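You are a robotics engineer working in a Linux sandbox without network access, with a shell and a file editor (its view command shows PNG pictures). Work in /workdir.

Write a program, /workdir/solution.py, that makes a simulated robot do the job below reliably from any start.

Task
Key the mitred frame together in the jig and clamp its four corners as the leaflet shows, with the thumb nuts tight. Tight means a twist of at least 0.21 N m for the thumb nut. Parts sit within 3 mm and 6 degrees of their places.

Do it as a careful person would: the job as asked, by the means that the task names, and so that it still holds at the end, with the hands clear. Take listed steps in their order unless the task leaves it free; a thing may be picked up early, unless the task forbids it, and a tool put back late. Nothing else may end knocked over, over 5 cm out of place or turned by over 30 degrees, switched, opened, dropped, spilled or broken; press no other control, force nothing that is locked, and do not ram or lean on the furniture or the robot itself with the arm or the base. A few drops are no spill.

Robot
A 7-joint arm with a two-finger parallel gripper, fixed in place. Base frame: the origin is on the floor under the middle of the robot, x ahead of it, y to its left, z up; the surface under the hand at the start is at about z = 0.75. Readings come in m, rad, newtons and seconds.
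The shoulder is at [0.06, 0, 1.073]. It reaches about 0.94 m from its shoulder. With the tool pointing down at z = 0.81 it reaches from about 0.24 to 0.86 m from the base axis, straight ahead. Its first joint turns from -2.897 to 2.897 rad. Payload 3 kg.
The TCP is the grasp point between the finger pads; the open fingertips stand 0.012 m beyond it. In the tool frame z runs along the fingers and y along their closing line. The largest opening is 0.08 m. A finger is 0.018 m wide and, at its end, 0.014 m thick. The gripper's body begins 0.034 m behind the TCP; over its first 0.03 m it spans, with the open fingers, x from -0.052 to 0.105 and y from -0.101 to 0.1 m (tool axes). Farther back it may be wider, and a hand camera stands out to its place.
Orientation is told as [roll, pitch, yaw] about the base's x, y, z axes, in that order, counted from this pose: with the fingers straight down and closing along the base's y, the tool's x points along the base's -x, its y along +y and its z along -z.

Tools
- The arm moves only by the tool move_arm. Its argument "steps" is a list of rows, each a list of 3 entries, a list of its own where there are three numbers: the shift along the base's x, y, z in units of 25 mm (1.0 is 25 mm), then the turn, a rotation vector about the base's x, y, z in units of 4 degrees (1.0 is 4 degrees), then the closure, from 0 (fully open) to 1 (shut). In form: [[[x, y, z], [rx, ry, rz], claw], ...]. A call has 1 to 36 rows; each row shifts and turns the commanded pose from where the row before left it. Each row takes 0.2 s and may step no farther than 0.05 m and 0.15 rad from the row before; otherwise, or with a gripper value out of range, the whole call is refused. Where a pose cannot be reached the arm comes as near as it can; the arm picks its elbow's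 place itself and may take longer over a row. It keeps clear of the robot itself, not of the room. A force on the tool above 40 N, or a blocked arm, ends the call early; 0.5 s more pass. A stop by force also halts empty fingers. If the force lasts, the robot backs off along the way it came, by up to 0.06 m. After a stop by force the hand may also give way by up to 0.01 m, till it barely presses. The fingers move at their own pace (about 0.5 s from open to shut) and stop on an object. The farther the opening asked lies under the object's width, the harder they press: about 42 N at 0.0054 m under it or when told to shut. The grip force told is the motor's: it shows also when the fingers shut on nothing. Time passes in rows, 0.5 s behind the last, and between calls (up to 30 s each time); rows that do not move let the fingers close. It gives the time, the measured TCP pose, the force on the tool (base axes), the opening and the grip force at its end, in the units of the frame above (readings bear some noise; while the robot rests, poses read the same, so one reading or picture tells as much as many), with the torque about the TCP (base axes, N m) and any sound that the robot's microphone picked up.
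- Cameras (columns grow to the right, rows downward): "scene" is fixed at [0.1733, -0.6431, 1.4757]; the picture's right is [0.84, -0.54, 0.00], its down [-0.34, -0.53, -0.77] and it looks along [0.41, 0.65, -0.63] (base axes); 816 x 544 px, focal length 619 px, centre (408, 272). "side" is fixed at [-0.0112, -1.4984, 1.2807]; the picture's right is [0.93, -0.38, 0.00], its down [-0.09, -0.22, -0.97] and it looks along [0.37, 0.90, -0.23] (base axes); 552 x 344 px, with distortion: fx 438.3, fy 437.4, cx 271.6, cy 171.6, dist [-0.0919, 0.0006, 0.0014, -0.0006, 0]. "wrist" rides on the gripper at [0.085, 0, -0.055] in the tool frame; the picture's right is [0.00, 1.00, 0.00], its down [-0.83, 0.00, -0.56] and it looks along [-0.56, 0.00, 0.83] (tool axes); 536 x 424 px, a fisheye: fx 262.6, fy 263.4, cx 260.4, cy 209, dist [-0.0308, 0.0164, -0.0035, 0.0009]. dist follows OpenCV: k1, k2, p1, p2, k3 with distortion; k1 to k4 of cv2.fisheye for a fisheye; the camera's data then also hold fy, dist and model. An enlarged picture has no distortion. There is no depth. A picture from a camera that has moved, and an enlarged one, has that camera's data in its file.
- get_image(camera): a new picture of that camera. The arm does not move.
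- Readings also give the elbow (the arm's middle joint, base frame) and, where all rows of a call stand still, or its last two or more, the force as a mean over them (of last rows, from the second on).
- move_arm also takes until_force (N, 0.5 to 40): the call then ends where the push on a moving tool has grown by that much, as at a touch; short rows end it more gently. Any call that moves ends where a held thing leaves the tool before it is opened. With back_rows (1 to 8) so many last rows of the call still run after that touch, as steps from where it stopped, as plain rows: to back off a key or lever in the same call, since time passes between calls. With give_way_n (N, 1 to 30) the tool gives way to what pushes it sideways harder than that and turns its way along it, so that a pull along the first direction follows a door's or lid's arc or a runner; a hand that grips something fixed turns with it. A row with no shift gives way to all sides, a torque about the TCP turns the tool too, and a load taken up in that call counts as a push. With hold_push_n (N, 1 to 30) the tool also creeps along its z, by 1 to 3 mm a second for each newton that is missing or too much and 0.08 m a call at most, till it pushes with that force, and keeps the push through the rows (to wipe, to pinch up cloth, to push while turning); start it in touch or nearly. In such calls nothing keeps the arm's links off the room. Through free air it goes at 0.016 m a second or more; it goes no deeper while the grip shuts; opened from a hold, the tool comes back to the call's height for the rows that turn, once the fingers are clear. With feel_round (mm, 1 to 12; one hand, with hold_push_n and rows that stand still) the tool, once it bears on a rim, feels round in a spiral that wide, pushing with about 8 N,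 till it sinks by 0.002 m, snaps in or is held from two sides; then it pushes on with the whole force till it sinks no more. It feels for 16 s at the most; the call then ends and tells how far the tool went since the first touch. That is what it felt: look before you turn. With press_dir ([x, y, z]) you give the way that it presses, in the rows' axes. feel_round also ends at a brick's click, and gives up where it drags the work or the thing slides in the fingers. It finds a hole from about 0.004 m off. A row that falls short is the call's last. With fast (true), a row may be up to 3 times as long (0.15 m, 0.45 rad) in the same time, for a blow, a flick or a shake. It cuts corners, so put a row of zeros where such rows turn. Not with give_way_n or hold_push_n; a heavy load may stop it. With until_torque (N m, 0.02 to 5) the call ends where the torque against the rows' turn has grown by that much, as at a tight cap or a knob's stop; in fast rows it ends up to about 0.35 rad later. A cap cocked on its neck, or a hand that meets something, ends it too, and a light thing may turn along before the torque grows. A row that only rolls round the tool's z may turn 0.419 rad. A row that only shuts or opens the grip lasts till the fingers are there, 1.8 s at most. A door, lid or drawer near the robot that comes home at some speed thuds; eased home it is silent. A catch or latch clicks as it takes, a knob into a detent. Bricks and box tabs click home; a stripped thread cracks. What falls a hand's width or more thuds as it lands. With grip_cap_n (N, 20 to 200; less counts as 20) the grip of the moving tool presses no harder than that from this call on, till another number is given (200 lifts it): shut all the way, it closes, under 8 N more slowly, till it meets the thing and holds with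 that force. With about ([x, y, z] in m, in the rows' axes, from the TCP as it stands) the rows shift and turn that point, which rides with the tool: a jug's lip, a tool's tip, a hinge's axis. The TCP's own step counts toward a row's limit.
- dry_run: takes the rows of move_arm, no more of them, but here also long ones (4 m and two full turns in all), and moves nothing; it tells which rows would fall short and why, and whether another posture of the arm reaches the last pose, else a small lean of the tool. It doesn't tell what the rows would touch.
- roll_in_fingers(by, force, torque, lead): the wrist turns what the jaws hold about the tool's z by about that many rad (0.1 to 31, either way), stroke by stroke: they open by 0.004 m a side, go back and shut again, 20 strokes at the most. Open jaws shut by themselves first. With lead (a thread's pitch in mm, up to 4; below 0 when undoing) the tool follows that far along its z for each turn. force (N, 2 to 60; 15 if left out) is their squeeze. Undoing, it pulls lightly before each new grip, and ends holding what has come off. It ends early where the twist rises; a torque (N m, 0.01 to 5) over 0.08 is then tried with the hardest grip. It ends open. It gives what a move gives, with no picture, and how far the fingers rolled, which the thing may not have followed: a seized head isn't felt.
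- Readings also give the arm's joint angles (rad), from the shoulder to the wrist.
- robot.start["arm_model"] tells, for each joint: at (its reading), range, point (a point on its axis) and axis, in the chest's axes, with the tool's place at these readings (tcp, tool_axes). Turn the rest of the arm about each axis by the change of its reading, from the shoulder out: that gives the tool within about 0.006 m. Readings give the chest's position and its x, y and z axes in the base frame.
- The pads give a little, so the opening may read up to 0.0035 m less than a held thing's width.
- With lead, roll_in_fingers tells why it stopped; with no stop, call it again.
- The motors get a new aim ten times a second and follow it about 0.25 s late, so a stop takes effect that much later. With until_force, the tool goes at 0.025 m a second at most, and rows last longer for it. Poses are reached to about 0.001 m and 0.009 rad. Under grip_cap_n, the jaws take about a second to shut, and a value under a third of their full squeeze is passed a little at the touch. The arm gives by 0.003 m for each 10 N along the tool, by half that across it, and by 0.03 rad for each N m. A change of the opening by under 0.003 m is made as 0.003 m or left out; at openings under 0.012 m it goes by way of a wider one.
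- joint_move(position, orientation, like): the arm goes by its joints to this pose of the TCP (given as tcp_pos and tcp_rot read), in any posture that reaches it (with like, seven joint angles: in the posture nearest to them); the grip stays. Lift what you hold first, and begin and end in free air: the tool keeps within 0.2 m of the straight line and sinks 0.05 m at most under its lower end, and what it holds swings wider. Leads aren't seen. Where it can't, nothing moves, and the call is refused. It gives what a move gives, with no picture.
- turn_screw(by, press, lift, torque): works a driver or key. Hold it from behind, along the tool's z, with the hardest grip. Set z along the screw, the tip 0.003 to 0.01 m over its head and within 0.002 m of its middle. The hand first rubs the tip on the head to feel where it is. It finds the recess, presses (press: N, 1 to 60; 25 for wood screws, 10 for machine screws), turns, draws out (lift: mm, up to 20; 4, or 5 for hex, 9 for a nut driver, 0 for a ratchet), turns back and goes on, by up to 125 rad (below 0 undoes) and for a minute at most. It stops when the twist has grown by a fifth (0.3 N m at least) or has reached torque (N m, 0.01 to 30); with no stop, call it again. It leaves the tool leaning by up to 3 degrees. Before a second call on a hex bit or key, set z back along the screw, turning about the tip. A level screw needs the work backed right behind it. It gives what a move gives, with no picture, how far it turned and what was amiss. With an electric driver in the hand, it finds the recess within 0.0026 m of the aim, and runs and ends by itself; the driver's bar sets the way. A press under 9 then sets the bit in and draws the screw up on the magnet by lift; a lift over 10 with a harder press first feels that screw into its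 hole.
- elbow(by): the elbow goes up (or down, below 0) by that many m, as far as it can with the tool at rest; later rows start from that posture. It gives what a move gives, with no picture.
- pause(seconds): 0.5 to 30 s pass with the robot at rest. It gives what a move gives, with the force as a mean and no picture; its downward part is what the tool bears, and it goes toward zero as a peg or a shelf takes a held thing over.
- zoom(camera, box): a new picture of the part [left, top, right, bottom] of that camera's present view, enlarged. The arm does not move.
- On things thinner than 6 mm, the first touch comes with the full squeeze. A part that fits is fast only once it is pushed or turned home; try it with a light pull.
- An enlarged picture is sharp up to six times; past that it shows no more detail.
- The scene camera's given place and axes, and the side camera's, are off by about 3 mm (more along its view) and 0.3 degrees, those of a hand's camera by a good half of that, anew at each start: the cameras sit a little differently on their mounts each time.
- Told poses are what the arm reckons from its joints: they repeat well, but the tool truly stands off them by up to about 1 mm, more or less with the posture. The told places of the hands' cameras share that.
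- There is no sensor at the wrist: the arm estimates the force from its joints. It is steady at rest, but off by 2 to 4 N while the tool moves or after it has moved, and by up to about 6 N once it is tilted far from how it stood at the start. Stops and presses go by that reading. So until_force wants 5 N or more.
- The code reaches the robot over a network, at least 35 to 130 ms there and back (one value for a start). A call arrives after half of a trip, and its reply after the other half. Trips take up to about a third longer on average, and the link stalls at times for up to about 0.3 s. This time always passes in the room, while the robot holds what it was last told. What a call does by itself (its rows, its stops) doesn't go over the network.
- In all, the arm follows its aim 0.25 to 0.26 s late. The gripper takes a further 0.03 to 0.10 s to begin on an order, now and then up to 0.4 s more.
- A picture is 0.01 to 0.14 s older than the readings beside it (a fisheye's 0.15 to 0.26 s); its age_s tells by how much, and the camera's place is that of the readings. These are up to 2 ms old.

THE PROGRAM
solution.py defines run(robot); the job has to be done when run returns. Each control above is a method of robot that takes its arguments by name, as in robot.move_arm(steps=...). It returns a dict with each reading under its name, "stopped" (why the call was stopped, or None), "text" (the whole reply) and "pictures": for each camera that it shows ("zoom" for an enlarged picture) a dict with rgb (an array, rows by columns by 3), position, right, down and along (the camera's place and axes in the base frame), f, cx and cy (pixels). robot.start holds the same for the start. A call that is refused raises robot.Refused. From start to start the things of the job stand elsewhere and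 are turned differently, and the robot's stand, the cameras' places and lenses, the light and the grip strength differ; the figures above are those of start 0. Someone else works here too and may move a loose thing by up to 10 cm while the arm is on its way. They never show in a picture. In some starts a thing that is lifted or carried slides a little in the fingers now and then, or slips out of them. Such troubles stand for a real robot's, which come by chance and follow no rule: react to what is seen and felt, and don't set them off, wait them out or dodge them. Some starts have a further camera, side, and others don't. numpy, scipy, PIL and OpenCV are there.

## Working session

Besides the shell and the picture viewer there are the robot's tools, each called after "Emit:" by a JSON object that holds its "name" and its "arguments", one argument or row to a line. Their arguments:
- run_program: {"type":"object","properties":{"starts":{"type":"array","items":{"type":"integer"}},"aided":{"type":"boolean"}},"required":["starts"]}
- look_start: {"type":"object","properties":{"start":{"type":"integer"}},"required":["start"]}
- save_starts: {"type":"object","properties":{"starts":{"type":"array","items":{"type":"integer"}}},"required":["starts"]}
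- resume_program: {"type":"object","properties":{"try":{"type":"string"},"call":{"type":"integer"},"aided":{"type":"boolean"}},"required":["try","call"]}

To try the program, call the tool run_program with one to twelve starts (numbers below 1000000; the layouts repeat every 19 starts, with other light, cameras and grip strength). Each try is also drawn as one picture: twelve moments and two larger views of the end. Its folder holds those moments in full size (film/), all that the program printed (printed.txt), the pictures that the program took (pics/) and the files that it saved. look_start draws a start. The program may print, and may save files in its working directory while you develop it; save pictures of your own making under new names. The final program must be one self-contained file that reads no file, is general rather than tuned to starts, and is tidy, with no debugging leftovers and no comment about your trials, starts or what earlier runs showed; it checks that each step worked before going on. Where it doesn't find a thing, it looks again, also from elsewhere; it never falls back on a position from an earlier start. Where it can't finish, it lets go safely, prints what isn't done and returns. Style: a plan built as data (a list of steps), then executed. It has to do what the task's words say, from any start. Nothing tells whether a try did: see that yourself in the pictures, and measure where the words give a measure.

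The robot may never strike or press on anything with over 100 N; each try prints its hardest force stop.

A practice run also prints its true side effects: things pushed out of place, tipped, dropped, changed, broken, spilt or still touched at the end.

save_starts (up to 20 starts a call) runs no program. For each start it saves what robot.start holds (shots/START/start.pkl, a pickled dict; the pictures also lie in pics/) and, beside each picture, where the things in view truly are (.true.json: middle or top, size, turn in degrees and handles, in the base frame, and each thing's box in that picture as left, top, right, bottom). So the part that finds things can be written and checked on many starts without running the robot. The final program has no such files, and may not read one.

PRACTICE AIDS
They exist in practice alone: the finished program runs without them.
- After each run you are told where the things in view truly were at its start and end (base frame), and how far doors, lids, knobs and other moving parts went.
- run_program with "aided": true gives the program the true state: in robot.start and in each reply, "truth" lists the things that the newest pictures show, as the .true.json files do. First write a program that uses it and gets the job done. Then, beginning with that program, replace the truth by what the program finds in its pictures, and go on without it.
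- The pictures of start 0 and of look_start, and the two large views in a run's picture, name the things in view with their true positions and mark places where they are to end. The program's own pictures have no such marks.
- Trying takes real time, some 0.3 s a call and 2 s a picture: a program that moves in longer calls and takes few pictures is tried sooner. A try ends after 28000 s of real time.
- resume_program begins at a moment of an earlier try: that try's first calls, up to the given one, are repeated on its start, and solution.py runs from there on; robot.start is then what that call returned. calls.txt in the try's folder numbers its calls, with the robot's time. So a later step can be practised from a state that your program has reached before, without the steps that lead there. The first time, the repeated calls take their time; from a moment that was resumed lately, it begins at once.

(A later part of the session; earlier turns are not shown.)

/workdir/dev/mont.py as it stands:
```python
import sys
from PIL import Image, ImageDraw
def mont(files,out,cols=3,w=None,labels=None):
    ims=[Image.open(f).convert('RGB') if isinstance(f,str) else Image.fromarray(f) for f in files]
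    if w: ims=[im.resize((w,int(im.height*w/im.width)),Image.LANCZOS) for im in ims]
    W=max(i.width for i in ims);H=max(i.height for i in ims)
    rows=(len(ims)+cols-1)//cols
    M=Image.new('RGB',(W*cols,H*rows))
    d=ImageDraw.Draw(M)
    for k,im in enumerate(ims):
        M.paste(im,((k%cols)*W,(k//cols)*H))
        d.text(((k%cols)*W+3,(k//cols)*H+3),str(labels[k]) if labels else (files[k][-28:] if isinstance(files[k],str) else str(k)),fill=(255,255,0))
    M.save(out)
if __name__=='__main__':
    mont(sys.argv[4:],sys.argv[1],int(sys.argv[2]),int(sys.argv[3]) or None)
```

```bash
cd /workdir; cat src/f_grips.py src/h_plan.py
```

```text
# --------------------------------------------------------------------------- choosing grips and ways

@dataclass
class Grip:
    part: Part
    hold: np.ndarray    # the hand's pose in the part's axes, once the fingers have shut
    width: float
    merit: float
    askew: tuple = (0, 0, 0)    # the turn that the fingers give the part as they shut
    opening: float = FULL_OPENING

    @property
    def gripped(self):
        """The part's pose once the fingers have shut."""
        return nudge(frame(self.part.middle), np.r_[STILL, self.askew]) @ self.part.pose

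    @property
    def hand(self):
        return self.gripped @ self.hold


def likes(kind, pose):
    """All poses in which a part of that kind looks as it does in this one."""
    return [pose @ flat(0, 0, 0, k * kind.period) for k in range(round(2 * np.pi / kind.period))]


def working_grips(part):
    """The upright grips with which a part can be fitted."""
    kind = part.kind
    turns = np.arange(0, 2 * np.pi - 1e-6, min(kind.period, np.pi))
    return [Grip(part, hand_pose(kind.grip_at, kind.closing - np.pi / 2 + angle) @ frame((slide * MM, 0, 0)),
                 kind.width, -0.04 * rank)
            for angle in turns for rank, slide in enumerate(kind.slides)]


def rough_grips(part, level):
    """Grips that are good enough to carry a part elsewhere: leaning ones, and ones that close askew."""
    kind, grips = part.kind, []
    corners = carry(part.pose, kind.shape.corners)
    side = min(kind.period, np.pi / 2)
    for yaw, twist, tilt in itertools.product(np.arange(0, 6.2, side), span(side / 2, 15 * DEG), span(10 * DEG, 5 * DEG)):
        upright = hand_pose(part.middle, yaw_of(part.pose) + kind.closing - np.pi / 2 + yaw + twist)
        width = np.ptp(corners @ upright[:3, 1])
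        if width > FULL_OPENING - 12 * MM:
            continue
        for lean, slide in itertools.product(span(50 * DEG, 10 * DEG), kind.slides):
            hand = upright @ frame((slide * MM, 0, 0), turn((0, lean, 0)) @ turn((tilt, 0, 0)))
            short = np.clip(15 * MM - reach_left(hand), 0, 11 * MM)
            hand = shifted(hand, short * unit(SHOULDER - hand[:3, 3]) @ hand[:3, ::2] @ hand[:3, ::2].T)
            hand = raised(hand, max(0, level + 3 * MM - lowest(hand, hand_boxes(width + 10 * MM))))
            if reach_left(hand) < 0:
                continue
            pads = [lowest(hand, np.array([((-9 * MM, 9 * MM), (y, y), (0, FINGERTIP))])) for y in (-width / 2, width / 2)]
            if corners[:, 2].max() - max(pads) > 7 * MM:
                askew = turn_between(upright @ frame(axes=turn((0, 0, twist)) @ turn((0, lean, 0))), hand)
                grip = Grip(part, None, np.ptp(corners @ hand[:3, 1]),
                            -1.5 * abs(twist) - 2.5 * abs(tilt) - 0.7 * abs(lean) - abs(slide) / 200, askew)
                grip.hold = inverse(grip.gripped) @ hand
                grips.append(grip)
    return grips


def best_grip(grips, obstacles, also=lambda grip: 1.0):
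    """The best grip that the arm can take without touching anything; also() rates what it is good for."""
    for grip in grips:
        grip.merit += ease_of(grip.hand) / 2 - sum(abs(grip.hold - hold).max() < 4 * MM for hold in grip.part.tried)
    best, best_merit = None, -np.inf
    for grip in sorted(grips, key=lambda grip: -grip.merit):
        hand = grip.hand
        if grip.merit + 1.5 <= best_merit or ease_of(hand) < 0.1:
            continue
        room, grip.opening = max((min(room_for(obstacles, hand, opening), (opening - grip.width) / 2), opening)
                                 for opening in grip.width + np.array([5, 8, 12]) * MM)
        use = also(grip) if room > 1.2 * MM else -1
        merit = grip.merit + min(room / (5 * MM), 1) + use / 2
        if use > 0 and merit > best_merit:
            best, best_merit = grip, merit
    if best is not None:
        best.merit = best_merit
    return best


def best_place(kind, place, hold, obstacles):
    """Of a place's likes the one that suits the hold best, as (ease, pose); the ease is below 0 if none does."""
    boxes = hand_boxes(kind.width + 8 * MM)
    rated = sorted(((ease_of(pose @ hold), pose) for pose in likes(kind, place)), key=lambda entry: -entry[0])
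    return next(((ease, pose) for ease, pose in rated if gap(obstacles, pose @ hold, boxes) > 0.5 * MM), (-1, place))


def free_stroke(point, obstacles):
    """The widest clockwise stroke of an upright hand at a point, in sixths of a turn: (first yaw, angle)."""
    yaws = bearing(point) + np.mean(ROLL_RANGE) + span(140 * DEG, 10 * DEG)
    rooms = np.array([gap(obstacles, hand_pose(point, yaw), np.array(PALM) * MM) for yaw in yaws])
    for sixths in (4, 3, 2, 1):
        runs = np.lib.stride_tricks.sliding_window_view(rooms, 6 * sixths + 3).min(1)
        first = np.argmax(runs - abs(np.arange(len(runs)) - len(runs) / 2) * 1e-5)
        if runs[first] > 7 * MM or sixths == 1:
            log(' stroke', sixths * 60, 'room', runs[first] * 1e3, quiet=sixths == 4)  #dev
            return yaws[first + 6 * sixths + 2], sixths * 60 * DEG


def free_spot(bench, kind, hold, near):
    """An upright pose for a held part, near a pose of the hand but with room round it; None if there is none."""
    obstacles = bench.obstacles()
    spots = grid(np.arange(0.34, 0.7, 0.03), bench.jig[1, 3] + span(0.48, 0.03), [bench.jig[2, 3] - PLATE])
    spots = spots[np.linalg.norm(spots - SHOULDER, axis=1) < 0.72]
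    room = cKDTree(obstacles[:, :2]).query(spots[:, :2])[0] - min(kind.shape.radius, 0.06)
    order = np.argsort(np.linalg.norm(spots - near[:3, 3], axis=1) - 10 * np.minimum(room, 0.045))
    yaw = yaw_of(near @ inverse(hold)) - bearing(near[:3, 3])
    for spot, swing in itertools.product(spots[order[:40]], sorted(span(np.pi, 20 * DEG), key=abs)):
        pose = flat(*spot, yaw + bearing(spot) + swing)
        if (ease_of(pose @ hold) > 0.8 and room_for(obstacles, pose @ hold, FULL_OPENING) > 6 * MM
                and gap(obstacles, pose, kind.shape.extents[None]) > 0.022):
            return pose
    return None


def at_height(hand, z):
    return raised(hand, max(0, z - hand[2, 3]))


def drawn_in(hand):
    """The pose moved towards the robot, clear of the leaflet."""
    return shifted(hand, [min(0, 0.66 - hand[0, 3]), 0, 0])


def plan_way(start, goal, loads, obstacles):
    """Waypoints up, across and down, on the lowest clear way. loads: (pose in the hand's axes, boxes)."""
    def room(way):
        poses = [pose for a, b in zip(way, way[1:]) for pose in between(a, b, 0.015, 0.12, ease=False)]
        if min(ease_of(pose) for pose in poses) < 0:
            return -1
        return min(gap(obstacles, pose @ at, boxes) for pose in poses for at, boxes in loads)

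    hang = max(end[2, 3] - lowest(end @ at, boxes) for end in (start, goal) for at, boxes in loads)
    ways = []
    for floor in (0.052, 0.08, 0.11):
        up, over = (at_height(end, TABLE + floor + hang) for end in (start, goal))
        for detour in ([], [drawn_in(up)], [drawn_in(over)], [drawn_in(up), drawn_in(over)]):
            way = [up, *detour, over]
            ways.append((room(way), way + [goal]))
            if ways[-1][0] > 13 * MM:
                return ways[-1][1]
    log('tight way', max(w[0] for w in ways), start[:3, 3], yaw_and_lean(start), reach_left(start), goal[:3, 3], yaw_and_lean(goal), reach_left(goal))  #dev
    return max(ways, key=lambda entry: entry[0])[1]


# --------------------------------------------------------------------------- the plan

@dataclass
class Step:
    name: str
    action: Callable
    arguments: tuple = ()
    tries: int = 3


PLAN = [Step("find the jig", Worker.find_jig),
        Step("look over the table", Worker.survey),
        *(Step(f"fit the {slot.name}", Worker.fit_part, (slot,), 6) for slot in SLOTS if slot.kind is not NUT),
        *(Step(f"screw on the {slot.name}", Worker.fit_nut, (slot,), 6) for slot in SLOTS if slot.kind is NUT)]


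def carry_out(worker, step):
    """Tries a step until it works; tells whether it did."""
    checkpoint(worker, step)  #dev
    for _ in range(step.tries):
        try:
            step.action(worker, *step.arguments)
            return True
        except Setback as setback:
            print(f"{step.name}: {setback}")
            log('SETBACK', step.name, setback)  #dev
    return False


def run(robot):
    worker = Worker(robot)
    worker, first = dev_worker(robot)  #dev
    left = list(itertools.dropwhile(lambda step: carry_out(worker, step), PLAN))  #final
    left = list(itertools.dropwhile(lambda step: carry_out(worker, step), PLAN[first:]))  #dev
    carry_out(worker, Step("move clear", Worker.withdraw))
    left = left[:1]  #dev
    print("Not done: " + "; ".join(step.name for step in left) if left else "Done.")
```

```bash
cd /workdir; cat src/g_worker.py; cat dev/lg dev/py dev/off.py
```

```text
# --------------------------------------------------------------------------- doing the job

SURVEY = ((0.72, 0), (0.72, -0.35), (0.42, -0.35), (0.38, 0), (0.42, 0.37), (0.64, 0.37))
SURVEY_HEIGHT = TABLE + 0.29
LEAD = 1.25 * MM / (2 * np.pi)      # of the studs' thread, for each radian
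TWIST = 0.5                         # N m; tight means 0.21, and the wrist's reading may be off by 0.2


class Worker:
    def __init__(self, robot):
        self.arm, self.bench = Arm(robot), Bench()
        self.eyes = Eyes(self.arm, self.bench)
        self.held = None        # the part in the hand, with its pose in the hand's axes
        self.unfound = 0        # how many things the last survey did not find

    # ---- getting about

    def mind_load(self):
        if self.held and self.arm.opening < 6 * MM:
            name, self.held = self.held.kind.name, None
            raise Setback(f"the {name} slipped out of the fingers")

    def go(self, *goals):
        arrived = self.arm.move(*goals)
        if not arrived: log('STOPPED', self.arm.reading['text'].replace('\n', ' '))  #dev
        self.mind_load()
        if not arrived:
            raise Setback(f"a move ended early ({self.arm.reading['stopped']})")

    def travel(self, goal):
        """Goes to a pose that is clear of everything, over or round what is in the way."""
        loads = [(np.eye(4), hand_boxes(self.arm.opening if self.held else FULL_OPENING))]
        if self.held:
            loads.append((self.held.pose, self.held.kind.shape.extents[None]))
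        self.go(*plan_way(self.arm.goal, goal, loads, self.bench.obstacles()))

    # ---- getting to know the table

    def find_jig(self):
        """Finds the jig, and learns from it how the hand's camera sits on its mount."""
        arm = self.arm
        jig = self.eyes.spot_jig()
        for x, y in SURVEY:
            if jig is None:
                self.go(at_height(arm.goal, SURVEY_HEIGHT), hand_pose((x, y, SURVEY_HEIGHT), 0))
                jig = self.eyes.spot_jig()
        if jig is None:
            raise Setback("the jig is nowhere to be seen")
        views = []
        for yaw in np.array([180, 90, -90, 0]) * DEG:
            self.go(hand_pose(jig[:3, 3] + UP * 0.17, yaw + bearing(jig[:3, 3])))
            views.append(arm.look())
        jig, error = calibrate(views, jig)
        log('cal', jig[:3, 3], yaw_of(jig), error[:3, 3] * 1e3, support_of(views, [(JIG, jig)]))  #dev
        if support_of(views, [(JIG, jig)]) < 0.4:
            raise Setback("the pictures of the jig do not agree")
        self.bench.jig, arm.camera_error = jig, arm.camera_error @ error

    def survey(self):
        """Looks over the table until everything is accounted for: first from over the hand, then from elsewhere."""
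        arm, bench = self.arm, self.bench
        arm.set_opening(FULL_OPENING)
        here = drawn_in(hand_pose([*arm.goal[:2, 3], SURVEY_HEIGHT], 0))
        lookouts = [hand_pose((x, y + bench.jig[1, 3], SURVEY_HEIGHT), 0) for x, y in SURVEY]
        if bench.loose or bench.fitted:
            lookouts = [here, *sorted(lookouts, key=lambda lookout: np.linalg.norm(lookout - here))]
        lookouts += [lookout @ flat(0, 0, 0.07, yaw) for yaw in (-1.2, 1.2) for lookout in lookouts]
        for lookout in lookouts:
            if bench.missing() and ease_of(lookout) > 0:
                self.travel(lookout)
                self.eyes.take_stock()
        self.unfound = bench.missing()
        log('survey', [len(bench.stock(k)) for k in KINDS], 'missing', self.unfound, 'jig', bench.jig[:2, 3], 'leaflet', bench.leaflet is not None and (bench.leaflet[:2, 3], yaw_of(bench.leaflet)), quiet=not self.unfound)  #dev

    # ---- picking up and putting down

    def working_grip(self, slot, parts):
        """The best grip on one of the parts with which it can go straight into the slot; None if there is none."""
        bench = self.bench
        at_slot = bench.obstacles()
        grips = [best_grip(working_grips(part), bench.obstacles(but=part),
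                           lambda grip: best_place(slot.kind, bench.jig @ slot.place, grip.hold, at_slot)[0])
                 for part in parts]
        return max(filter(None, grips), key=lambda grip: grip.merit, default=None)

    def carrying_grip(self, parts):
        """The best grip on one of the parts with which it can be moved elsewhere; None if there is none."""
        bench = self.bench
        grips = [best_grip(rough_grips(part, bench.level_at(part.middle)), bench.obstacles(but=part)) for part in parts]
        return max(filter(None, grips), key=lambda grip: grip.merit, default=None)

    def pick(self, grip, choose_again):
        """Takes hold of a part after a close look at it and at what is round it."""
        arm, part = self.arm, grip.part
        arm.set_opening(grip.opening)
        self.travel(raised(grip.hand, 0.055))
        self.eyes.take_stock(near=0.26)
        if part not in self.bench.loose or not self.eyes.pin_down(part):
            raise Setback(f"the {part.kind.name} is not where it was")
        before, grip = grip, choose_again()
        if grip is None:
            raise Setback(f"the {part.kind.name} cannot be gripped as it lies")
        arm.set_opening(grip.opening)
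        if abs(grip.hold - before.hold).max() > 1e-3:
            self.travel(raised(grip.hand, 0.055))
        part.tried += (grip.hold,)
        self.go(raised(grip.hand, 0.03))
        arm.look()
        self.go(raised(grip.hand, 0.03))
        if not arm.feel_to(grip.hand, 7):
            log('met', (arm.hand - grip.hand)[:3, 3] * 1e3, arm.reading['text'].replace('\n', ' '))  #dev
            self.go(raised(arm.goal, 0.05))
            raise Setback(f"the fingers met something on the way down to the {part.kind.name}")
        pose = inverse(arm.hand) @ grip.gripped
        arm.grip(0)
        log('picked', part.kind.name, part.middle, 'lean', yaw_and_lean(grip.hand)[1], 'askew', np.array(grip.askew), 'reach', reach_left(grip.hand), 'w', arm.opening * 1e3, 'open', grip.opening * 1e3, 'err', (arm.hand - grip.hand)[:3, 3] * 1e3, arm.reading['contact_force'], arm.reading['gripper_force'])  #dev
        self.bench.loose.remove(part)
        if not grip.width - 9 * MM < arm.opening < grip.width + 3 * MM:
            self.let_go()
            raise Setback(f"the fingers missed the {part.kind.name}")
        self.held = Part(part.kind, pose)

    def put_down(self):
        """Stands the held part on a free spot within easy reach."""
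        arm, bench, kind = self.arm, self.bench, self.held.kind
        hold = inverse(self.held.pose)
        pose = free_spot(bench, kind, hold, arm.goal)
        if pose is None:
            raise Setback(f"there is no room to put the {kind.name} down")
        self.travel(raised(pose @ hold, 0.025))
        arm.feel_to(raised(pose @ hold, -4 * MM))
        log('put down', kind.name, pose[:3, 3], (arm.hand - pose @ hold)[2, 3] * 1e3)  #dev
        bench.loose.append(Part(kind, pose))
        self.let_go()

    def let_go(self):
        self.held = None
        self.arm.grip(self.arm.opening + 8 * MM)
        self.go(raised(self.arm.goal, 0.06))

    def fetch(self, slot):
        """Gets a part for the slot into the hand. If none can be gripped upright, it or a neighbour is moved first."""
        bench = self.bench
        for _ in range(5):
            if bench.missing() > self.unfound or not bench.stock(slot.kind):
                self.survey()
            parts = bench.stock(slot.kind)
            if not parts:
                raise Setback(f"no {slot.kind.name} is to be seen")
            grip = self.working_grip(slot, parts)
            if grip:
                return self.pick(grip, lambda: self.working_grip(slot, [grip.part]))
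            grip = self.carrying_grip(parts) or self.carrying_grip(bench.neighbours(parts))
            if grip is None:
                break
            self.pick(grip, lambda: self.carrying_grip([grip.part]))
            self.put_down()
        raise Setback(f"no {slot.kind.name} can be gripped")

    # ---- fitting

    def sight(self, place):
        """Where the held part and its place are, from the same pictures: (hand, part, place)."""
        arm, bench, shape = self.arm, self.bench, self.held.kind.shape
        views = [arm.look()]
        if shape.radius < 0.05:
            views.append(arm.zoom([carry(at, shape.corners) for at in (arm.hand @ self.held.pose, place)], 12 * MM))
        pose = self.eyes.find_held(views[-1], self.held)
        marks, hiders = [(JIG, bench.jig), *bench.assembly()], [(shape, pose), (STUDS, bench.jig)]
        shift, seen = fit(views, marks, place, leeway(1.5, 1.5, 0.4, 0.03, 0.03, 0.3), hiders)
        log(' sight', 'jig %.2f' % seen, mv(shift, place))  #dev
        snap(views[-1], [(shape, pose)] + [(s, shift @ p) for s, p in marks], 'sight', hiders[1:])  #dev
        return views[0].hand, pose, shift @ place

    def line_up(self, slot, place):
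        """Brings the held part just over its place; gives the height of the hand at which the part is home."""
        corners = slot.kind.shape.corners
        for share in (1, 1, 0.7, 0.5, 0.5, 0):
            hand, pose, target = self.sight(place)
            over = raised(target, slot.rim + 5 * MM)
            move = np.r_[(over - pose)[:3, 3], turn_between(pose, over)]
            if np.linalg.norm(move[3:5]) < 0.5 * DEG:
                move[3:5] = 0
            pivot = frame(pose[:3, 3])
            miss = np.linalg.norm((carry(nudge(pivot, move) @ pose, corners) - carry(pose, corners))[:, :2], axis=1).max()
            log('  miss', miss * 1e3, move * 1e3)  #dev
            if (miss < slot.play / max(share, 0.1) and abs(move[2]) < 3 * MM) or not share:
                return hand[2, 3] - (pose[2, 3] - target[2, 3])
            self.go(nudge(pivot, move * share) @ hand)

    def lower(self, slot, home):
        """Lets the held part down into its place, feeling round for the way in if it stops short."""
        arm = self.arm
        arm.feel_to(raised(arm.goal, home - 4 * MM - arm.hand[2, 3]))
        self.mind_load()
        log(' lowered', slot.name, (arm.hand[2, 3] - home) * 1e3, arm.reading['contact_force'], bool(arm.reading['stopped']))  #dev
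        if arm.hand[2, 3] - home > slot.short:
            arm.run([], rest=2, hold_push_n=10, feel_round=3)
            arm.goal = arm.hand
            self.mind_load()
            log(' felt', slot.name, (arm.hand[2, 3] - home) * 1e3, arm.reading['text'].split('chest axes')[-1][50:].replace('\n', ' '))  #dev
        if arm.hand[2, 3] - home > slot.short:
            self.go(raised(arm.goal, 0.03))
            raise Setback(f"the {slot.kind.name} does not go into its place")

    def place(self, slot, place):
        """Sets the held part in its place; gives the height of the hand at which the part is home."""
        self.travel(raised(place, slot.rim + 20 * MM) @ inverse(self.held.pose))
        home = self.line_up(slot, place)
        self.lower(slot, home)
        return home

    def finish(self, slot, place):
        self.bench.fitted[slot] = inverse(self.bench.jig) @ place
        self.let_go()
        self.eyes.check(slot)

    def fit_part(self, slot):
        bench = self.bench
        if not self.held:
            self.fetch(slot)
        place = best_place(slot.kind, bench.jig @ slot.place, inverse(self.held.pose), bench.obstacles())[1]
        self.place(slot, place)
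        self.finish(slot, place)

    def fit_nut(self, slot):
        bench = self.bench
        if not self.held:
            self.fetch(slot)
        place = bench.jig @ slot.place
        yaw, stroke = free_stroke(carry(place, NUT.grip_at), bench.obstacles())
        place = flat(*place[:3, 3], yaw_of(hand_pose(STILL, yaw) @ self.held.pose))
        home = self.place(slot, place)
        height = self.arm.hand[2, 3] - home
        self.start_thread(stroke)
        self.held = None
        self.run_down(hand_pose([*self.arm.hand[:2, 3], home], yaw), height - stroke * LEAD, stroke)
        self.finish(slot, flat(*place[:3, 3], yaw_of(self.arm.hand)))

    def start_thread(self, stroke):
        """Turns the held nut under a light push, and tries with a light pull whether its thread has caught."""
        arm = self.arm
        arm.roll(-stroke, 12 * DEG, hold_push_n=6)
        arm.goal = before = arm.hand
        arm.run(between(before, raised(before, 9 * MM), 1.5 * MM, ease=False), rest=2, until_force=15)
        self.mind_load()
        log(' pulled', (arm.hand - before)[2, 3] * 1e3, arm.reading['contact_force'], bool(arm.reading['stopped']))  #dev
        if arm.hand[2, 3] - before[2, 3] > 1.5 * MM:
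            self.go(raised(arm.goal, 0.02))
            raise Setback("the nut's thread did not catch")

    def run_down(self, home, height, stroke):
        """Screws a nut down from a height, stroke by stroke, until it takes the twist. Each starts over home."""
        arm = self.arm
        while height > -2 * MM:
            arm.grip(NUT.width + 20 * MM)
            arm.goal = arm.hand
            arm.roll(yaw_and_lean(home)[0] - yaw_and_lean(arm.goal)[0])
            self.go(raised(home, max(0, height)))
            arm.grip(0)
            if abs(arm.opening - NUT.width) > 4 * MM:
                self.let_go()
                raise Setback("the nut has come off its stud")
            height -= stroke * LEAD
            log(' stroke', height * 1e3, (arm.hand - home)[:3, 3] * 1e3, arm.opening * 1e3, arm.reading['contact_force'])  #dev
            if height > 0.9 * MM:
                arm.roll(-stroke)
            elif self.tighten(stroke):
                return
        self.let_go()
        raise Setback("the nut does not get tight")

    def tighten(self, stroke):
        """A slow stroke that ends where the nut takes the twist; tells whether it did."""
        arm = self.arm
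        end = yaw_and_lean(arm.goal)[0] - stroke
        while yaw_and_lean(arm.hand)[0] - end > 3 * DEG:
            if arm.roll(end - yaw_and_lean(arm.goal)[0], 4 * DEG, until_torque=0.35) and arm.twist < TWIST / 2:
                break
            for _ in range(5):
                log('  twist', arm.twist, yaw_and_lean(arm.hand)[0] / DEG, arm.opening * 1e3, arm.reading['stopped'])  #dev
                if arm.twist > TWIST:
                    return True
                arm.roll(-3 * DEG)
        return False

    def withdraw(self):
        """Ends with an open hand, well above the table."""
        if self.held:
            self.put_down()
        if self.bench.jig is not None:
            self.travel(hand_pose(self.bench.jig[:3, 3] + [-0.05, 0, 0.2], 0))
        self.arm.grip(FULL_OPENING)
        self.arm.look()  #dev
#!/bin/bash
# lg run from to [width] [exclude]
grep -v "patch\|still${5:+\\|$5}" /workdir/runs/$1/log.txt | awk -v a=$2 -v b=$3 '$1>=a && $1<=b' | cut -c1-${4:-200}
#!/bin/bash
PYTHONPATH=$PYTHONPATH:/workdir/dev OMP_NUM_THREADS=1 OPENBLAS_NUM_THREADS=1 exec python3 "$@"
import sys,glob,time,json
sys.path.insert(0,'/workdir/dev')
from sol import *
from common import load_pic,load_start
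from mont import mont
from PIL import Image
np.set_printoptions(precision=3,suppress=True,linewidth=160)
def lv(path,err=np.eye(4),opening=0.08):
    p=load_pic(path)
    told=frame(p['position'],np.array([p['right'],p['down'],p['along']]).T)
    told[:3,:3]=Rotation.from_matrix(told[:3,:3]).as_matrix()
    v=View(p['rgb'],told@err,(p['f'],p.get('fy',p['f'])),(p['cx'],p['cy']),p['dist'] if p.get('model')=='fisheye' else None,told@inverse(MOUNT),opening)
    v.told=told;v.path=path
    return v
def draw(v,bodies,k=1,hiders=(),colour=(0,255,255),img=None):
    if img is None: img=cv2.resize(v.rgb,None,fx=k,fy=k,interpolation=cv2.INTER_CUBIC)
    for i,b in enumerate(bodies):
        pts,_,o=v.edges(*b,[*hiders,*bodies[:i],*bodies[i+1:]],most=2000)
        if not len(pts):continue
        for p,oo in zip(v.project(pts)*k,o):
            cv2.circle(img,(int((p[0]-.5)*16),int((p[1]-.5)*16)),10,colour if oo else (255,0,255),-1,cv2.LINE_AA,4)
    return img
def masks(t):
    img=t.rgb.copy()//2
    for n,c in dict(red=(255,0,0),orange=(255,160,0),green=(0,255,0),white=(255,255,255),dark=(0,120,255)).items():
        img[t.colours[n]]=c
    img[~t.valid]//=3
    return img
NAMES={'long mitred moulding':LONG,'short mitred moulding':SHORT,'butterfly key':KEY,'corner hold-down':HOLD_DOWN,'thumb nut':NUT}
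def truth(s):
    out=[]
    for t in load_start(s%19)[1]:
        k=NAMES.get(t['name'])
        if k: out.append(Part(k,flat(*t['centre'][:2],0.75,t['yaw']*DEG)@frame(-k.shape.middle*[1,1,0])))
    return out
def match(kind,pose,tr):
    c=carry(pose,kind.shape.middle)
    return any(p.kind is kind and np.linalg.norm((p.middle-c)[:2])<0.007 and abs(wrap(yaw_of(p.pose)-yaw_of(pose),kind.period))<8*DEG for p in tr)
import sol
def bench_at(f):
    return sol._back(pickle.load(open(f,'rb'))[0])
```

```bash
cd /workdir; ls runs | tail -20; grep -h "twist\|stroke\|SETBACK\|STOPPED\|pulled" runs/018_start17/log.txt | cut -c1-170 | tail -70
```

```text
009_start18
009_start2
009_start5
010_start0
011_start0
012_start0
013_start0
013_start17
013_start2
013_start5
014_start0
015_start0
016_start0
017_start0
018_start1
018_start17
018_start2
018_start3
018_start5
018_start7
 463.3  stroke 240 room 30.000
 487.0  pulled 0.000 [8.0, 1.9, -9.5] False
 493.4  stroke 6.306 [-1.,0.6,12.87] 27.300 [1.9, -0.3, -0.4]
 503.1  stroke 5.473 [-0.1,0.9,7.37] 27.300 [3.4, 3.4, 0.2]
 512.6  stroke 4.639 [-1.,1.,5.67] 27.300 [-0.9, 1.3, 0.3]
 523.2  stroke 3.806 [-0.6,0.9,5.77] 27.300 [-0.8, 3.0, -0.5]
 532.6  stroke 2.973 [-1.1,0.9,4.67] 27.300 [0.0, 4.1, 0.6]
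 542.0  stroke 2.139 [0.1,1.,3.67] 27.300 [1.2, 4.1, -1.4]
 551.9  stroke 1.306 [0.3,1.2,2.47] 27.300 [0.1, 6.8, -1.0]
 561.6  stroke 0.473 [1.1,1.3,1.97] 27.300 [-2.5, 10.7, -0.7]
 583.3  stroke -0.361 [2.,1.6,1.47] 27.300 [-1.6, 12.4, -1.0]
 585.3   twist -0.010 181.005 27.300 stopped in row 5: the torque grew by the amount asked; the commanded pose is now the measured one
 586.5   twist 0.150 178.703 27.300 None
 587.6   twist 0.420 176.065 27.300 None
 588.8   twist 0.320 173.086 27.300 None
 590.0   twist 0.430 170.223 27.600 None
 595.3   twist 0.010 99.809 0.000 stopped in row 18: the force on the tool passed its limit at 42 N (the readings are from after the stop); the commanded pose is now the 
 596.5   twist 0.040 96.887 0.000 None
 597.6   twist 0.090 94.080 0.000 None
 598.8   twist 0.080 90.986 0.000 None
 600.0   twist 0.010 87.891 0.000 None
 605.2   twist 0.180 51.160 0.000 stopped in row 10: the torque grew by the amount asked; the commanded pose is now the measured one
 606.3   twist 0.100 48.006 0.000 None
 607.5   twist 0.130 44.801 0.000 None
 608.6   twist 0.060 41.993 0.000 None
 609.8   twist 0.230 39.184 0.000 None
 621.6 STOPPED time_s: 621.6 tcp_pos: [0.788, 0.2416, 0.8139] tcp_rot: [0.012, 0.03, 3.089] contact_force: [10.4, -3.9, -3.1] wrist_torque: [0.23, 0.21, -0.23] gripper_wi
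 621.6 SETBACK screw on the far left thumb nut a move ended early (stopped in row 5: the force on the tool passed its limit at 50 N (the readings are from after the stop)
 622.8 STOPPED time_s: 622.8 tcp_pos: [0.7877, 0.2303, 0.8317] tcp_rot: [0.043, 0.031, 3.066] contact_force: [-7.5, -3.2, 13.7] wrist_torque: [0.72, 0.41, 0.35] gripper_w
 622.8 SETBACK screw on the far left thumb nut a move ended early (stopped in row 3: the force on the tool passed its limit at 40 N (the readings are from after the stop)
 718.0  stroke 240 room 30.000
 756.9 SETBACK screw on the far left thumb nut the thumb nut does not go into its place
 756.9  stroke 240 room 30.000
 788.5 SETBACK screw on the far left thumb nut the thumb nut does not go into its place
 788.5  stroke 240 room 30.000
 819.5 SETBACK screw on the far left thumb nut the thumb nut does not go into its place
 819.5  stroke 240 room 30.000
 846.1 SETBACK screw on the far left thumb nut the thumb nut does not go into its place
```

```bash
cd /workdir; grep -h "twist\|SETBACK\|STOPPED\|pulled" runs/018_start2/log.txt runs/018_start3/log.txt  runs/018_start7/log.txt | cut -c1-130 | tail -130
```

```text
  83.3 SETBACK fit the near long moulding the fingers met something on the way down to the long moulding
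  84.9 SETBACK fit the near long moulding the long moulding is not where it was
 527.8  pulled 0.100 [9.4, 3.9, -7.8] False
 636.7   twist -0.240 116.081 27.200 stopped in row 20: the torque grew by the amount asked; the commanded pose is now the measure
 637.9   twist -0.090 114.019 27.200 None
 639.0   twist 0.470 111.097 27.200 None
 640.2   twist 0.530 108.289 27.200 None
 680.4  pulled 0.000 [6.6, -0.1, -10.7] False
 775.2   twist -0.320 156.875 27.000 stopped in row 5: the torque grew by the amount asked; the commanded pose is now the measured
 776.3   twist 0.330 154.813 27.000 None
 777.5   twist 0.300 151.891 27.000 None
 778.6   twist 0.090 148.912 27.000 None
 779.7   twist 0.330 145.875 27.000 None
 782.4   twist -0.080 133.499 27.200 stopped in row 3: the torque grew by the amount asked; the commanded pose is now the measured
 783.6   twist 0.770 132.296 27.200 None
 799.6 STOPPED time_s: 799.6 tcp_pos: [0.4088, -0.2045, 0.8225] tcp_rot: [-0.009, 0.005, 0.74] contact_force: [-0.9, -0.1, 0.6] wr
 799.6 SETBACK screw on the near left thumb nut the thumb nut slipped out of the fingers
 833.7  pulled 0.000 [-1.0, 0.2, -0.6] True
 943.1   twist -0.350 180.492 27.400 stopped in row 6: the torque grew by the amount asked; the commanded pose is now the measured
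 944.3   twist 0.100 178.820 27.400 None
 945.4   twist 0.310 175.898 27.400 None
 946.6   twist 0.560 172.919 27.400 None
 999.3  pulled 0.000 [0.1, -0.2, 0.4] True
1094.3   twist -0.280 153.897 27.200 stopped in row 5: the torque grew by the amount asked; the commanded pose is now the measured
1095.5   twist 0.080 151.719 27.200 None
1096.6   twist 0.190 148.683 27.400 None
1097.8   twist 0.470 145.703 27.400 None
1098.9   twist 0.640 142.896 27.400 None
 356.4 SETBACK fit the far right hold-down the hold-down does not go into its place
 369.6 SETBACK fit the far right hold-down the hold-down does not go into its place
 385.9 SETBACK fit the far right hold-down the hold-down does not go into its place
 456.3 SETBACK fit the near right hold-down the fingers missed the hold-down
 558.4  pulled 0.000 [6.6, -0.6, -9.3] False
 668.7   twist 0.090 172.174 27.300 stopped in row 5: the torque grew by the amount asked; the commanded pose is now the measured 
 669.9   twist 0.320 170.283 27.300 None
 671.0   twist 0.490 167.418 27.300 None
 672.2   twist 0.380 164.496 27.300 None
 673.4   twist 0.640 161.631 27.300 None
 706.5  pulled 0.000 [4.0, -1.1, 2.0] True
 802.9   twist 0.030 149.313 27.300 stopped in row 6: the torque grew by the amount asked; the commanded pose is now the measured 
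 804.1   twist 0.170 147.422 27.300 None
 805.2   twist 0.420 144.500 27.300 None
 806.4   twist 0.430 141.521 27.300 None
 807.6   twist 0.540 138.713 27.300 None
 853.4  pulled 0.000 [-2.2, 0.0, -0.1] True
 952.0   twist -0.050 173.722 27.300 stopped in row 6: the torque grew by the amount asked; the commanded pose is now the measured
 953.1   twist 0.420 172.003 27.300 None
 954.3   twist 0.510 169.310 27.300 None
1006.7  pulled 0.100 [-4.4, -1.3, -1.4] True
1122.4   twist 0.040 -33.922 27.300 stopped in row 15: the torque grew by the amount asked; the commanded pose is now the measured
1123.6   twist 0.420 -35.813 27.300 None
1124.7   twist 0.470 -38.907 27.300 None
1125.9   twist 0.650 -41.599 27.300 None
 501.8 SETBACK fit the near right hold-down no hold-down can be gripped
 627.8  pulled 0.000 [4.9, 0.7, 1.6] True
 740.1   twist -0.330 49.332 27.000 stopped in row 36: the torque grew by the amount asked; the commanded pose is now the measured
 741.4   twist -0.010 47.097 27.000 None
 742.6   twist 0.060 44.118 27.200 None
 743.8   twist 0.700 41.311 27.200 None
 780.8  pulled 0.000 [1.1, 0.5, -2.5] True
 899.7   twist -0.090 26.069 27.200 stopped in row 36: the torque grew by the amount asked; the commanded pose is now the measured
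 900.9   twist 0.160 24.064 27.200 None
 902.1   twist -0.080 21.314 27.200 None
 903.3   twist 0.270 18.392 27.200 None
 904.5   twist 0.300 15.298 27.200 None
 906.8   twist -0.680 8.823 27.200 stopped in row 3: the torque grew by the amount asked; the commanded pose is now the measured o
 908.0   twist 0.200 8.078 27.200 None
 909.3   twist 0.670 5.099 27.200 None
 974.4  pulled 0.100 [-4.0, -1.8, -1.8] True
1088.7   twist -0.160 184.102 27.200 stopped in row 3: the torque grew by the amount asked; the commanded pose is now the measured
1089.9   twist 0.150 181.810 27.200 None
1091.1   twist 0.090 178.591 27.200 None
1092.3   twist 0.370 175.669 27.200 None
1093.6   twist 0.130 172.919 27.200 None
1096.0   twist -0.250 164.267 27.200 stopped in row 3: the torque grew by the amount asked; the commanded pose is now the measured
1097.2   twist 0.310 162.777 27.200 None
1098.4   twist 0.660 160.084 27.200 None
1152.8  pulled 0.000 [-2.2, -0.5, 0.8] True
1270.6   twist 0.010 110.809 31.000 stopped in row 15: the torque grew by the amount asked; the commanded pose is now the measured
1271.8   twist 0.190 108.632 31.000 None
1273.0   twist 0.240 105.596 31.000 None
1274.2   twist 0.260 102.674 31.000 None
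1275.4   twist 0.290 99.694 31.000 None
1279.7   twist -0.270 61.765 27.200 stopped in row 11: the torque grew by the amount asked; the commanded pose is now the measured
1281.0   twist 0.260 60.218 27.200 None
1282.2   twist 0.500 57.526 27.200 None
1283.4   twist 0.410 54.489 27.500 None
1284.6   twist 0.420 51.681 28.000 None
1287.2   twist -0.060 41.081 28.300 stopped in row 3: the torque grew by the amount asked; the commanded pose is now the measured 
1288.9   twist -0.150 37.584 26.000 None
1290.1   twist -0.160 35.177 25.000 None
1291.3   twist 0.000 32.425 24.000 None
1292.5   twist 0.180 29.504 23.200 None
1295.8   twist -0.100 8.979 6.000 stopped in row 5: the torque grew by the amount asked; the commanded pose is now the measured on
1297.0   twist 0.030 5.883 0.000 None
1298.2   twist -0.080 2.907 0.000 None
1299.5   twist 0.100 -0.130 0.000 None
1300.7   twist 0.000 -3.218 0.000 None
1306.8   twist -0.040 -62.905 0.000 stopped in row 16: the torque grew by the amount asked; the commanded pose is now the measured
1308.0   twist 0.030 -65.653 0.000 None
1309.3   twist 0.020 -68.686 0.000 None
1310.5   twist 0.210 -71.897 0.000 None
1311.7   twist 0.050 -74.703 0.000 None
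1318.7 STOPPED time_s: 1318.7 tcp_pos: [0.6502, -0.0576, 0.826] tcp_rot: [-0.038, -0.049, 1.944] contact_force: [3.9, 4.0, -1.6] w
1318.7 SETBACK screw on the near right thumb nut a move ended early (stopped in row 6: the force on the tool passed its limit at 5
1320.7 STOPPED time_s: 1320.7 tcp_pos: [0.6632, -0.0507, 0.8284] tcp_rot: [-0.076, -0.047, 1.976] contact_force: [5.3, 2.2, 0.5] w
1320.7 SETBACK screw on the near right thumb nut a move ended early (stopped in row 1: the force on the tool passed its limit at 4
1403.6 SETBACK screw on the near right thumb nut no thumb nut is to be seen
1482.2 SETBACK screw on the near right thumb nut no thumb nut is to be seen
1558.5 SETBACK screw on the near right thumb nut no thumb nut is to be seen
1635.0 SETBACK screw on the near right thumb nut no thumb nut is to be seen
```

```bash
cd /workdir; dev/lg 018_start7 1120 1280 150 "twist\|sight\|held\|miss" | head -30; for r in 2 3 7; do grep -h "stroke\|lowered.*nut\|felt.*nut\|twist" runs/018_start$r/log.txt | awk '/lowered|felt/{print $1,$2,$7} /stroke/{s=$0} /twist/{if(s){print s; s=""}; l=$0} /lowered/{print l}' | cut -c1-100; done
```

```text
1121.7 put down thumb nut [0.64,-0.2496,0.7499] 0.000
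1127.7 pin thumb nut 0.971 [1.11 -0.12 0.00|0.0 0.0 3.0]
1134.4 picked thumb nut [0.641,-0.25,0.7594] lean [0.,-0.,0.] askew [0,0,0] reach 0.166 w 27.200 open 40.000 err [0.3728,0.5184,0.1341] [0.0, 0.8, 3.0
1134.4  stroke 240 room 30.000
1145.7  lowered near right thumb nut 7.392 [-2.6, -2.6, -1.5] True
1152.8  pulled 0.000 [-2.2, -0.5, 0.8] True
1159.0  stroke 5.725 [-0.4,-0.1,6.79] 27.200 [-1.0, 0.2, 2.2]
1168.5  stroke 4.892 [-0.4,-0.2,5.79] 27.200 [-0.1, 0.2, 1.9]
1177.8  stroke 4.058 [-0.4,-0.5,4.69] 27.200 [0.8, 1.4, 1.7]
1189.4  stroke 3.225 [-0.7,-0.2,6.19] 27.000 [-2.4, -1.9, 2.8]
1199.3  stroke 2.392 [-0.9,-0.1,3.99] 27.200 [-1.0, -2.9, 1.5]
1209.6  stroke 1.558 [-1.9,0.2,2.69] 27.000 [-2.7, -5.0, 2.4]
1219.5  stroke 0.725 [-2.1,0.4,2.99] 27.000 [-4.1, -9.8, 2.2]
1242.0  stroke -0.108 [-3.5,0.5,1.29] 27.000 [-4.9, -14.0, 2.7]
1266.5  stroke -0.942 [-5.2,1.1,1.19] 31.000 [-6.1, -19.8, 1.7]
520.7 lowered 7.328

 631.9  stroke -1.005 [0.5,0.8,-0.5715] 27.200 [-0.2, 0.2, 0.6]
668.5 lowered 10.270
 640.2   twist 0.530 108.289 27.200 None
673.4 felt 7.970
 772.9  stroke -0.363 [0.6,-0.2,1.27] 27.000 [1.9, 0.2, -0.4]
826.7 lowered 7.347
 783.6   twist 0.770 132.296 27.200 None
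 941.3  stroke -0.986 [0.6,-0.2,0.8474] 27.200 [1.6, -0.9, -0.1]
992.4 lowered 8.163
 946.6   twist 0.560 172.919 27.400 None
1092.5  stroke -0.171 [-0.2,-0.5,1.96] 27.200 [-0.5, -2.9, 0.3]
533.5 lowered 9.863

551.2 felt 7.563
 666.8  stroke -0.770 [0.4,1.8,-0.24] 27.300 [2.2, 9.6, 1.0]
699.6 lowered 7.741
 673.4   twist 0.640 161.631 27.300 None
 800.8  stroke -0.592 [1.3,1.,0.34] 27.300 [1.2, 5.7, 1.1]
840.4 lowered 10.142
 807.6   twist 0.540 138.713 27.300 None
846.2 felt 7.642
 949.8  stroke -0.691 [-0.6,0.7,0.342] 27.300 [-2.9, 2.9, 0.5]
999.8 lowered 7.553
 954.3   twist 0.510 169.310 27.300 None
1110.7  stroke -0.780 [-3.9,1.2,-0.15] 27.300 [-6.0, -13.1, 1.5]
620.9 lowered 7.904

 732.2  stroke -0.430 [-2.5,0.1,1.] 27.000 [5.2, -7.9, 0.7]
773.7 lowered 7.561
 743.8   twist 0.700 41.311 27.200 None
 891.0  stroke -0.772 [0.5,0.8,-0.5389] 27.200 [-1.2, 2.0, 2.7]
967.5 lowered 7.334
 909.3   twist 0.670 5.099 27.200 None
1087.1  stroke -0.999 [-0.3,0.2,-0.0657] 27.200 [-1.4, 0.3, 2.2]
1145.7 lowered 7.392
1098.4   twist 0.660 160.084 27.200 None
1266.5  stroke -0.942 [-5.2,1.1,1.19] 31.000 [-6.1, -19.8, 1.7]
```

```bash
cd /workdir; ls runs/018_start5 runs/018_start5/film; ls runs/018_start5/ck; grep -n "SETBACK\|STOPPED" runs/018_start5/log.txt runs/018_start1/log.txt | cut -c1-170; ls runs/018_start5/pics | wc -l; grep -h " pin " runs/018_*/log.txt | awk '{k=$3; for(i=4;i<=NF;i++) if($i ~ /^[01]\.[0-9]+$/){print k,$i; break}}' | sort | awk '{a[$1]=a[$1]" "substr($2,1,4)} END{for(k in a) print k,a[k]}'; grep -h " check " runs/018_*/log.txt | cut -c8-120 | sort -k4,4 | awk 'NR%2==0' | head -50; cat dev/mont.py
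```

```text
runs/018_start5:
calls.txt
ck
dumps
film
film.png
log.txt
pics
printed.txt
snaps
solution.py

runs/018_start5/film:
00_0s.png
01_43s.png
02_77s.png
03_101s.png
04_144s.png
05_203s.png
06_289s.png
07_400s.png
08_561s.png
09_662s.png
10_776s.png
11_882s.png
0.pkl
102.pkl
138.pkl
229.pkl
256.pkl
279.pkl
44.pkl
638.pkl
64.pkl
82.pkl
9.pkl
runs/018_start5/log.txt:121: 128.6 SETBACK fit the right short moulding the short moulding is not where it was
runs/018_start5/log.txt:156: 192.4 STOPPED time_s: 192.4 tcp_pos: [0.739, 0.0737, 0.8374] tcp_rot: [-0.005, 0.002, 0.64] contact_force: [0.8, -1.0, 0.1] wrist_torque: [0.
runs/018_start5/log.txt:157: 192.4 SETBACK fit the far left butterfly key the butterfly key slipped out of the fingers
runs/018_start5/log.txt:444: 463.8 SETBACK fit the near right butterfly key no butterfly key is to be seen
runs/018_start5/log.txt:554: 543.5 SETBACK fit the near right butterfly key no butterfly key is to be seen
runs/018_start5/log.txt:645: 629.5 SETBACK fit the near right butterfly key no butterfly key is to be seen
runs/018_start5/log.txt:743: 708.5 SETBACK fit the near right butterfly key no butterfly key is to be seen
runs/018_start5/log.txt:834: 793.5 SETBACK fit the near right butterfly key no butterfly key is to be seen
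runs/018_start5/log.txt:942: 875.3 SETBACK fit the near right butterfly key no butterfly key is to be seen
runs/018_start1/log.txt:203: 272.8 STOPPED time_s: 272.8 tcp_pos: [0.7898, -0.358, 0.8209] tcp_rot: [0.0, -0.531, 0.195] contact_force: [0.1, 1.4, -0.5] wrist_torque: [-0
runs/018_start1/log.txt:204: 272.8 SETBACK fit the near right butterfly key the butterfly key slipped out of the fingers
runs/018_start1/log.txt:307: 356.2 SETBACK fit the near right butterfly key no butterfly key is to be seen
runs/018_start1/log.txt:391: 441.5 SETBACK fit the near right butterfly key no butterfly key is to be seen
runs/018_start1/log.txt:490: 523.9 SETBACK fit the near right butterfly key no butterfly key is to be seen
runs/018_start1/log.txt:570: 609.7 SETBACK fit the near right butterfly key no butterfly key is to be seen
runs/018_start1/log.txt:665: 691.7 SETBACK fit the near right butterfly key no butterfly key is to be seen
788
hold-down  0.97 0.97 0.98 0.98 0.98 0.98 0.99 0.99 0.99 0.99 0.99 0.99 0.99 0.99 0.99 0.99 0.99 1.00 1.00 1.00 1.00 1.00 1.00 1.00 1.00 1.00 1.00
butterfly  0.90 0.92 0.93 0.93 0.94 0.95 0.95 0.95 0.95 0.95 0.96 0.96 0.96 0.96 0.97 0.97 0.97 0.97 0.97 0.97 0.97 0.97 0.97 0.97 0.97 0.97 0.97 0.98
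thumb  0.91 0.96 0.96 0.97 0.97 0.98 0.98 0.98 0.98 0.98 0.98 0.98 0.98 0.99 0.99 0.99 0.99 0.99 1.00
short  0.76 0.80 0.81 0.82 0.84 0.85 0.89 0.90 0.91 0.91 0.91 0.91 0.94 0.94 0.94
long  0.84 0.90 0.90 0.91 0.91 0.92 0.92 0.92 0.93 0.93 0.93 0.93 0.95
 check far left butterfly key jig 0.64 part 0.88 [0.29 0.63 -0.00|0.0 -0.0 -11.2]
 check far left butterfly key jig 0.80 part 0.79 [-0.39 -0.18 0.00|0.0 0.0 2.3]
 check far left butterfly key jig 0.89 part 0.87 [-1.00 -0.20 -0.00|-0.0 -0.0 0.2]
 check far right butterfly key jig 0.67 part 0.82 [0.37 -0.36 0.00|-0.0 0.0 19.0]
 check far right butterfly key jig 0.75 part 0.79 [0.32 -0.65 -0.00|0.0 -0.0 16.0]
 check far right butterfly key jig 0.79 part 0.91 [-0.36 -0.14 0.00|0.0 0.0 12.5]
 check near left butterfly key jig 0.68 part 0.69 [-0.44 0.81 0.00|0.0 -0.0 15.6]
 check near left butterfly key jig 0.71 part 0.78 [0.02 -0.23 -0.00|0.0 -0.0 14.0]
 check near left butterfly key jig 0.75 part 0.81 [-0.43 0.81 0.00|0.0 -0.0 10.9]
 check near right butterfly key jig 0.74 part 0.86 [-0.20 0.28 0.00|0.0 0.0 -9.8]
 check near right butterfly key jig 0.84 part 0.84 [0.41 0.11 0.00|0.0 -0.0 -6.1]
 check far left hold-down jig 0.69 part 0.84 [-0.25 0.20 0.00|-0.0 0.0 -1.5]
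 check far left hold-down jig 0.78 part 0.92 [-1.49 1.40 -0.00|0.0 -0.0 -7.6]
 check far right hold-down jig 0.72 part 0.93 [-0.47 -0.90 -0.00|-0.0 -0.0 2.4]
 check far right hold-down jig 0.88 part 0.93 [-0.25 -0.64 -0.00|-0.0 0.0 -3.0]
 check near left hold-down jig 0.73 part 0.95 [0.09 1.88 -0.00|-0.0 -0.0 -3.6]
 check near left hold-down jig 0.81 part 0.89 [0.79 0.11 0.00|0.0 0.0 -0.5]
 check near right hold-down jig 0.78 part 0.96 [-1.06 -1.01 0.00|-0.0 0.0 4.8]
 check near right hold-down jig 0.86 part 0.96 [-1.15 0.44 -0.00|0.0 -0.0 -36.8]
 check far long moulding jig 0.96 part 0.88 [0.39 -0.20 0.00|-0.0 -0.0 -0.9]
 check far long moulding jig 0.97 part 0.85 [-0.44 -0.27 0.00|0.0 -0.0 -0.8]
 check far long moulding jig 0.97 part 0.91 [0.31 -0.07 -0.00|-0.0 -0.0 -2.6]
 check left short moulding jig 0.88 part 0.81 [-0.86 -0.22 0.00|0.0 0.0 0.1]
 check left short moulding jig 0.88 part 0.85 [-0.34 0.37 0.00|0.0 0.0 -0.3]
 check left short moulding jig 0.91 part 0.80 [-0.25 -0.25 0.00|-0.0 0.0 -1.9]
 check near long moulding jig 0.90 part 0.84 [-0.50 0.61 -0.00|-0.0 -0.0 -2.2]
 check near long moulding jig 0.91 part 0.84 [-0.17 0.69 0.00|0.0 -0.0 0.4]
 check near long moulding jig 0.92 part 0.88 [-0.54 0.42 -0.00|0.0 -0.0 -1.4]
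 check right short moulding jig 0.85 part 0.81 [-0.19 -0.42 0.00|-0.0 -0.0 -0.5]
 check right short moulding jig 0.89 part 0.75 [0.51 -0.17 0.00|0.0 0.0 -0.3]
 check right short moulding jig 0.91 part 0.76 [0.42 -0.15 0.00|0.0 -0.0 -1.7]
 check far left thumb nut jig 0.76 part 0.96 [1.61 1.25 0.00|-0.0 -0.0 14.6]
 check far right thumb nut jig 0.62 part 0.98 [1.35 0.56 -0.00|0.0 -0.0 26.6]
 check far right thumb nut jig 0.78 part 0.96 [-0.56 0.83 0.00|0.0 0.0 24.4]
 check near left thumb nut jig 0.72 part 0.93 [0.41 1.47 0.00|0.0 -0.0 7.1]
 check near right thumb nut jig 0.70 part 0.95 [0.11 -1.45 -0.00|-0.0 -0.0 13.7]
import sys
from PIL import Image, ImageDraw
def mont(files,out,cols=3,w=None,labels=None):
    ims=[Image.open(f).convert('RGB') if isinstance(f,str) else Image.fromarray(f) for f in files]
    if w: ims=[im.resize((w,int(im.height*w/im.width)),Image.LANCZOS) for im in ims]
    W=max(i.width for i in ims);H=max(i.height for i in ims)
    rows=(len(ims)+cols-1)//cols
    M=Image.new('RGB',(W*cols,H*rows))
    d=ImageDraw.Draw(M)
    for k,im in enumerate(ims):
        M.paste(im,((k%cols)*W,(k//cols)*H))
        d.text(((k%cols)*W+3,(k//cols)*H+3),str(labels[k]) if labels else (files[k][-28:] if isinstance(files[k],str) else str(k)),fill=(255,255,0))
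    M.save(out)
if __name__=='__main__':
    mont(sys.argv[4:],sys.argv[1],int(sys.argv[2]),int(sys.argv[3]) or None)
```

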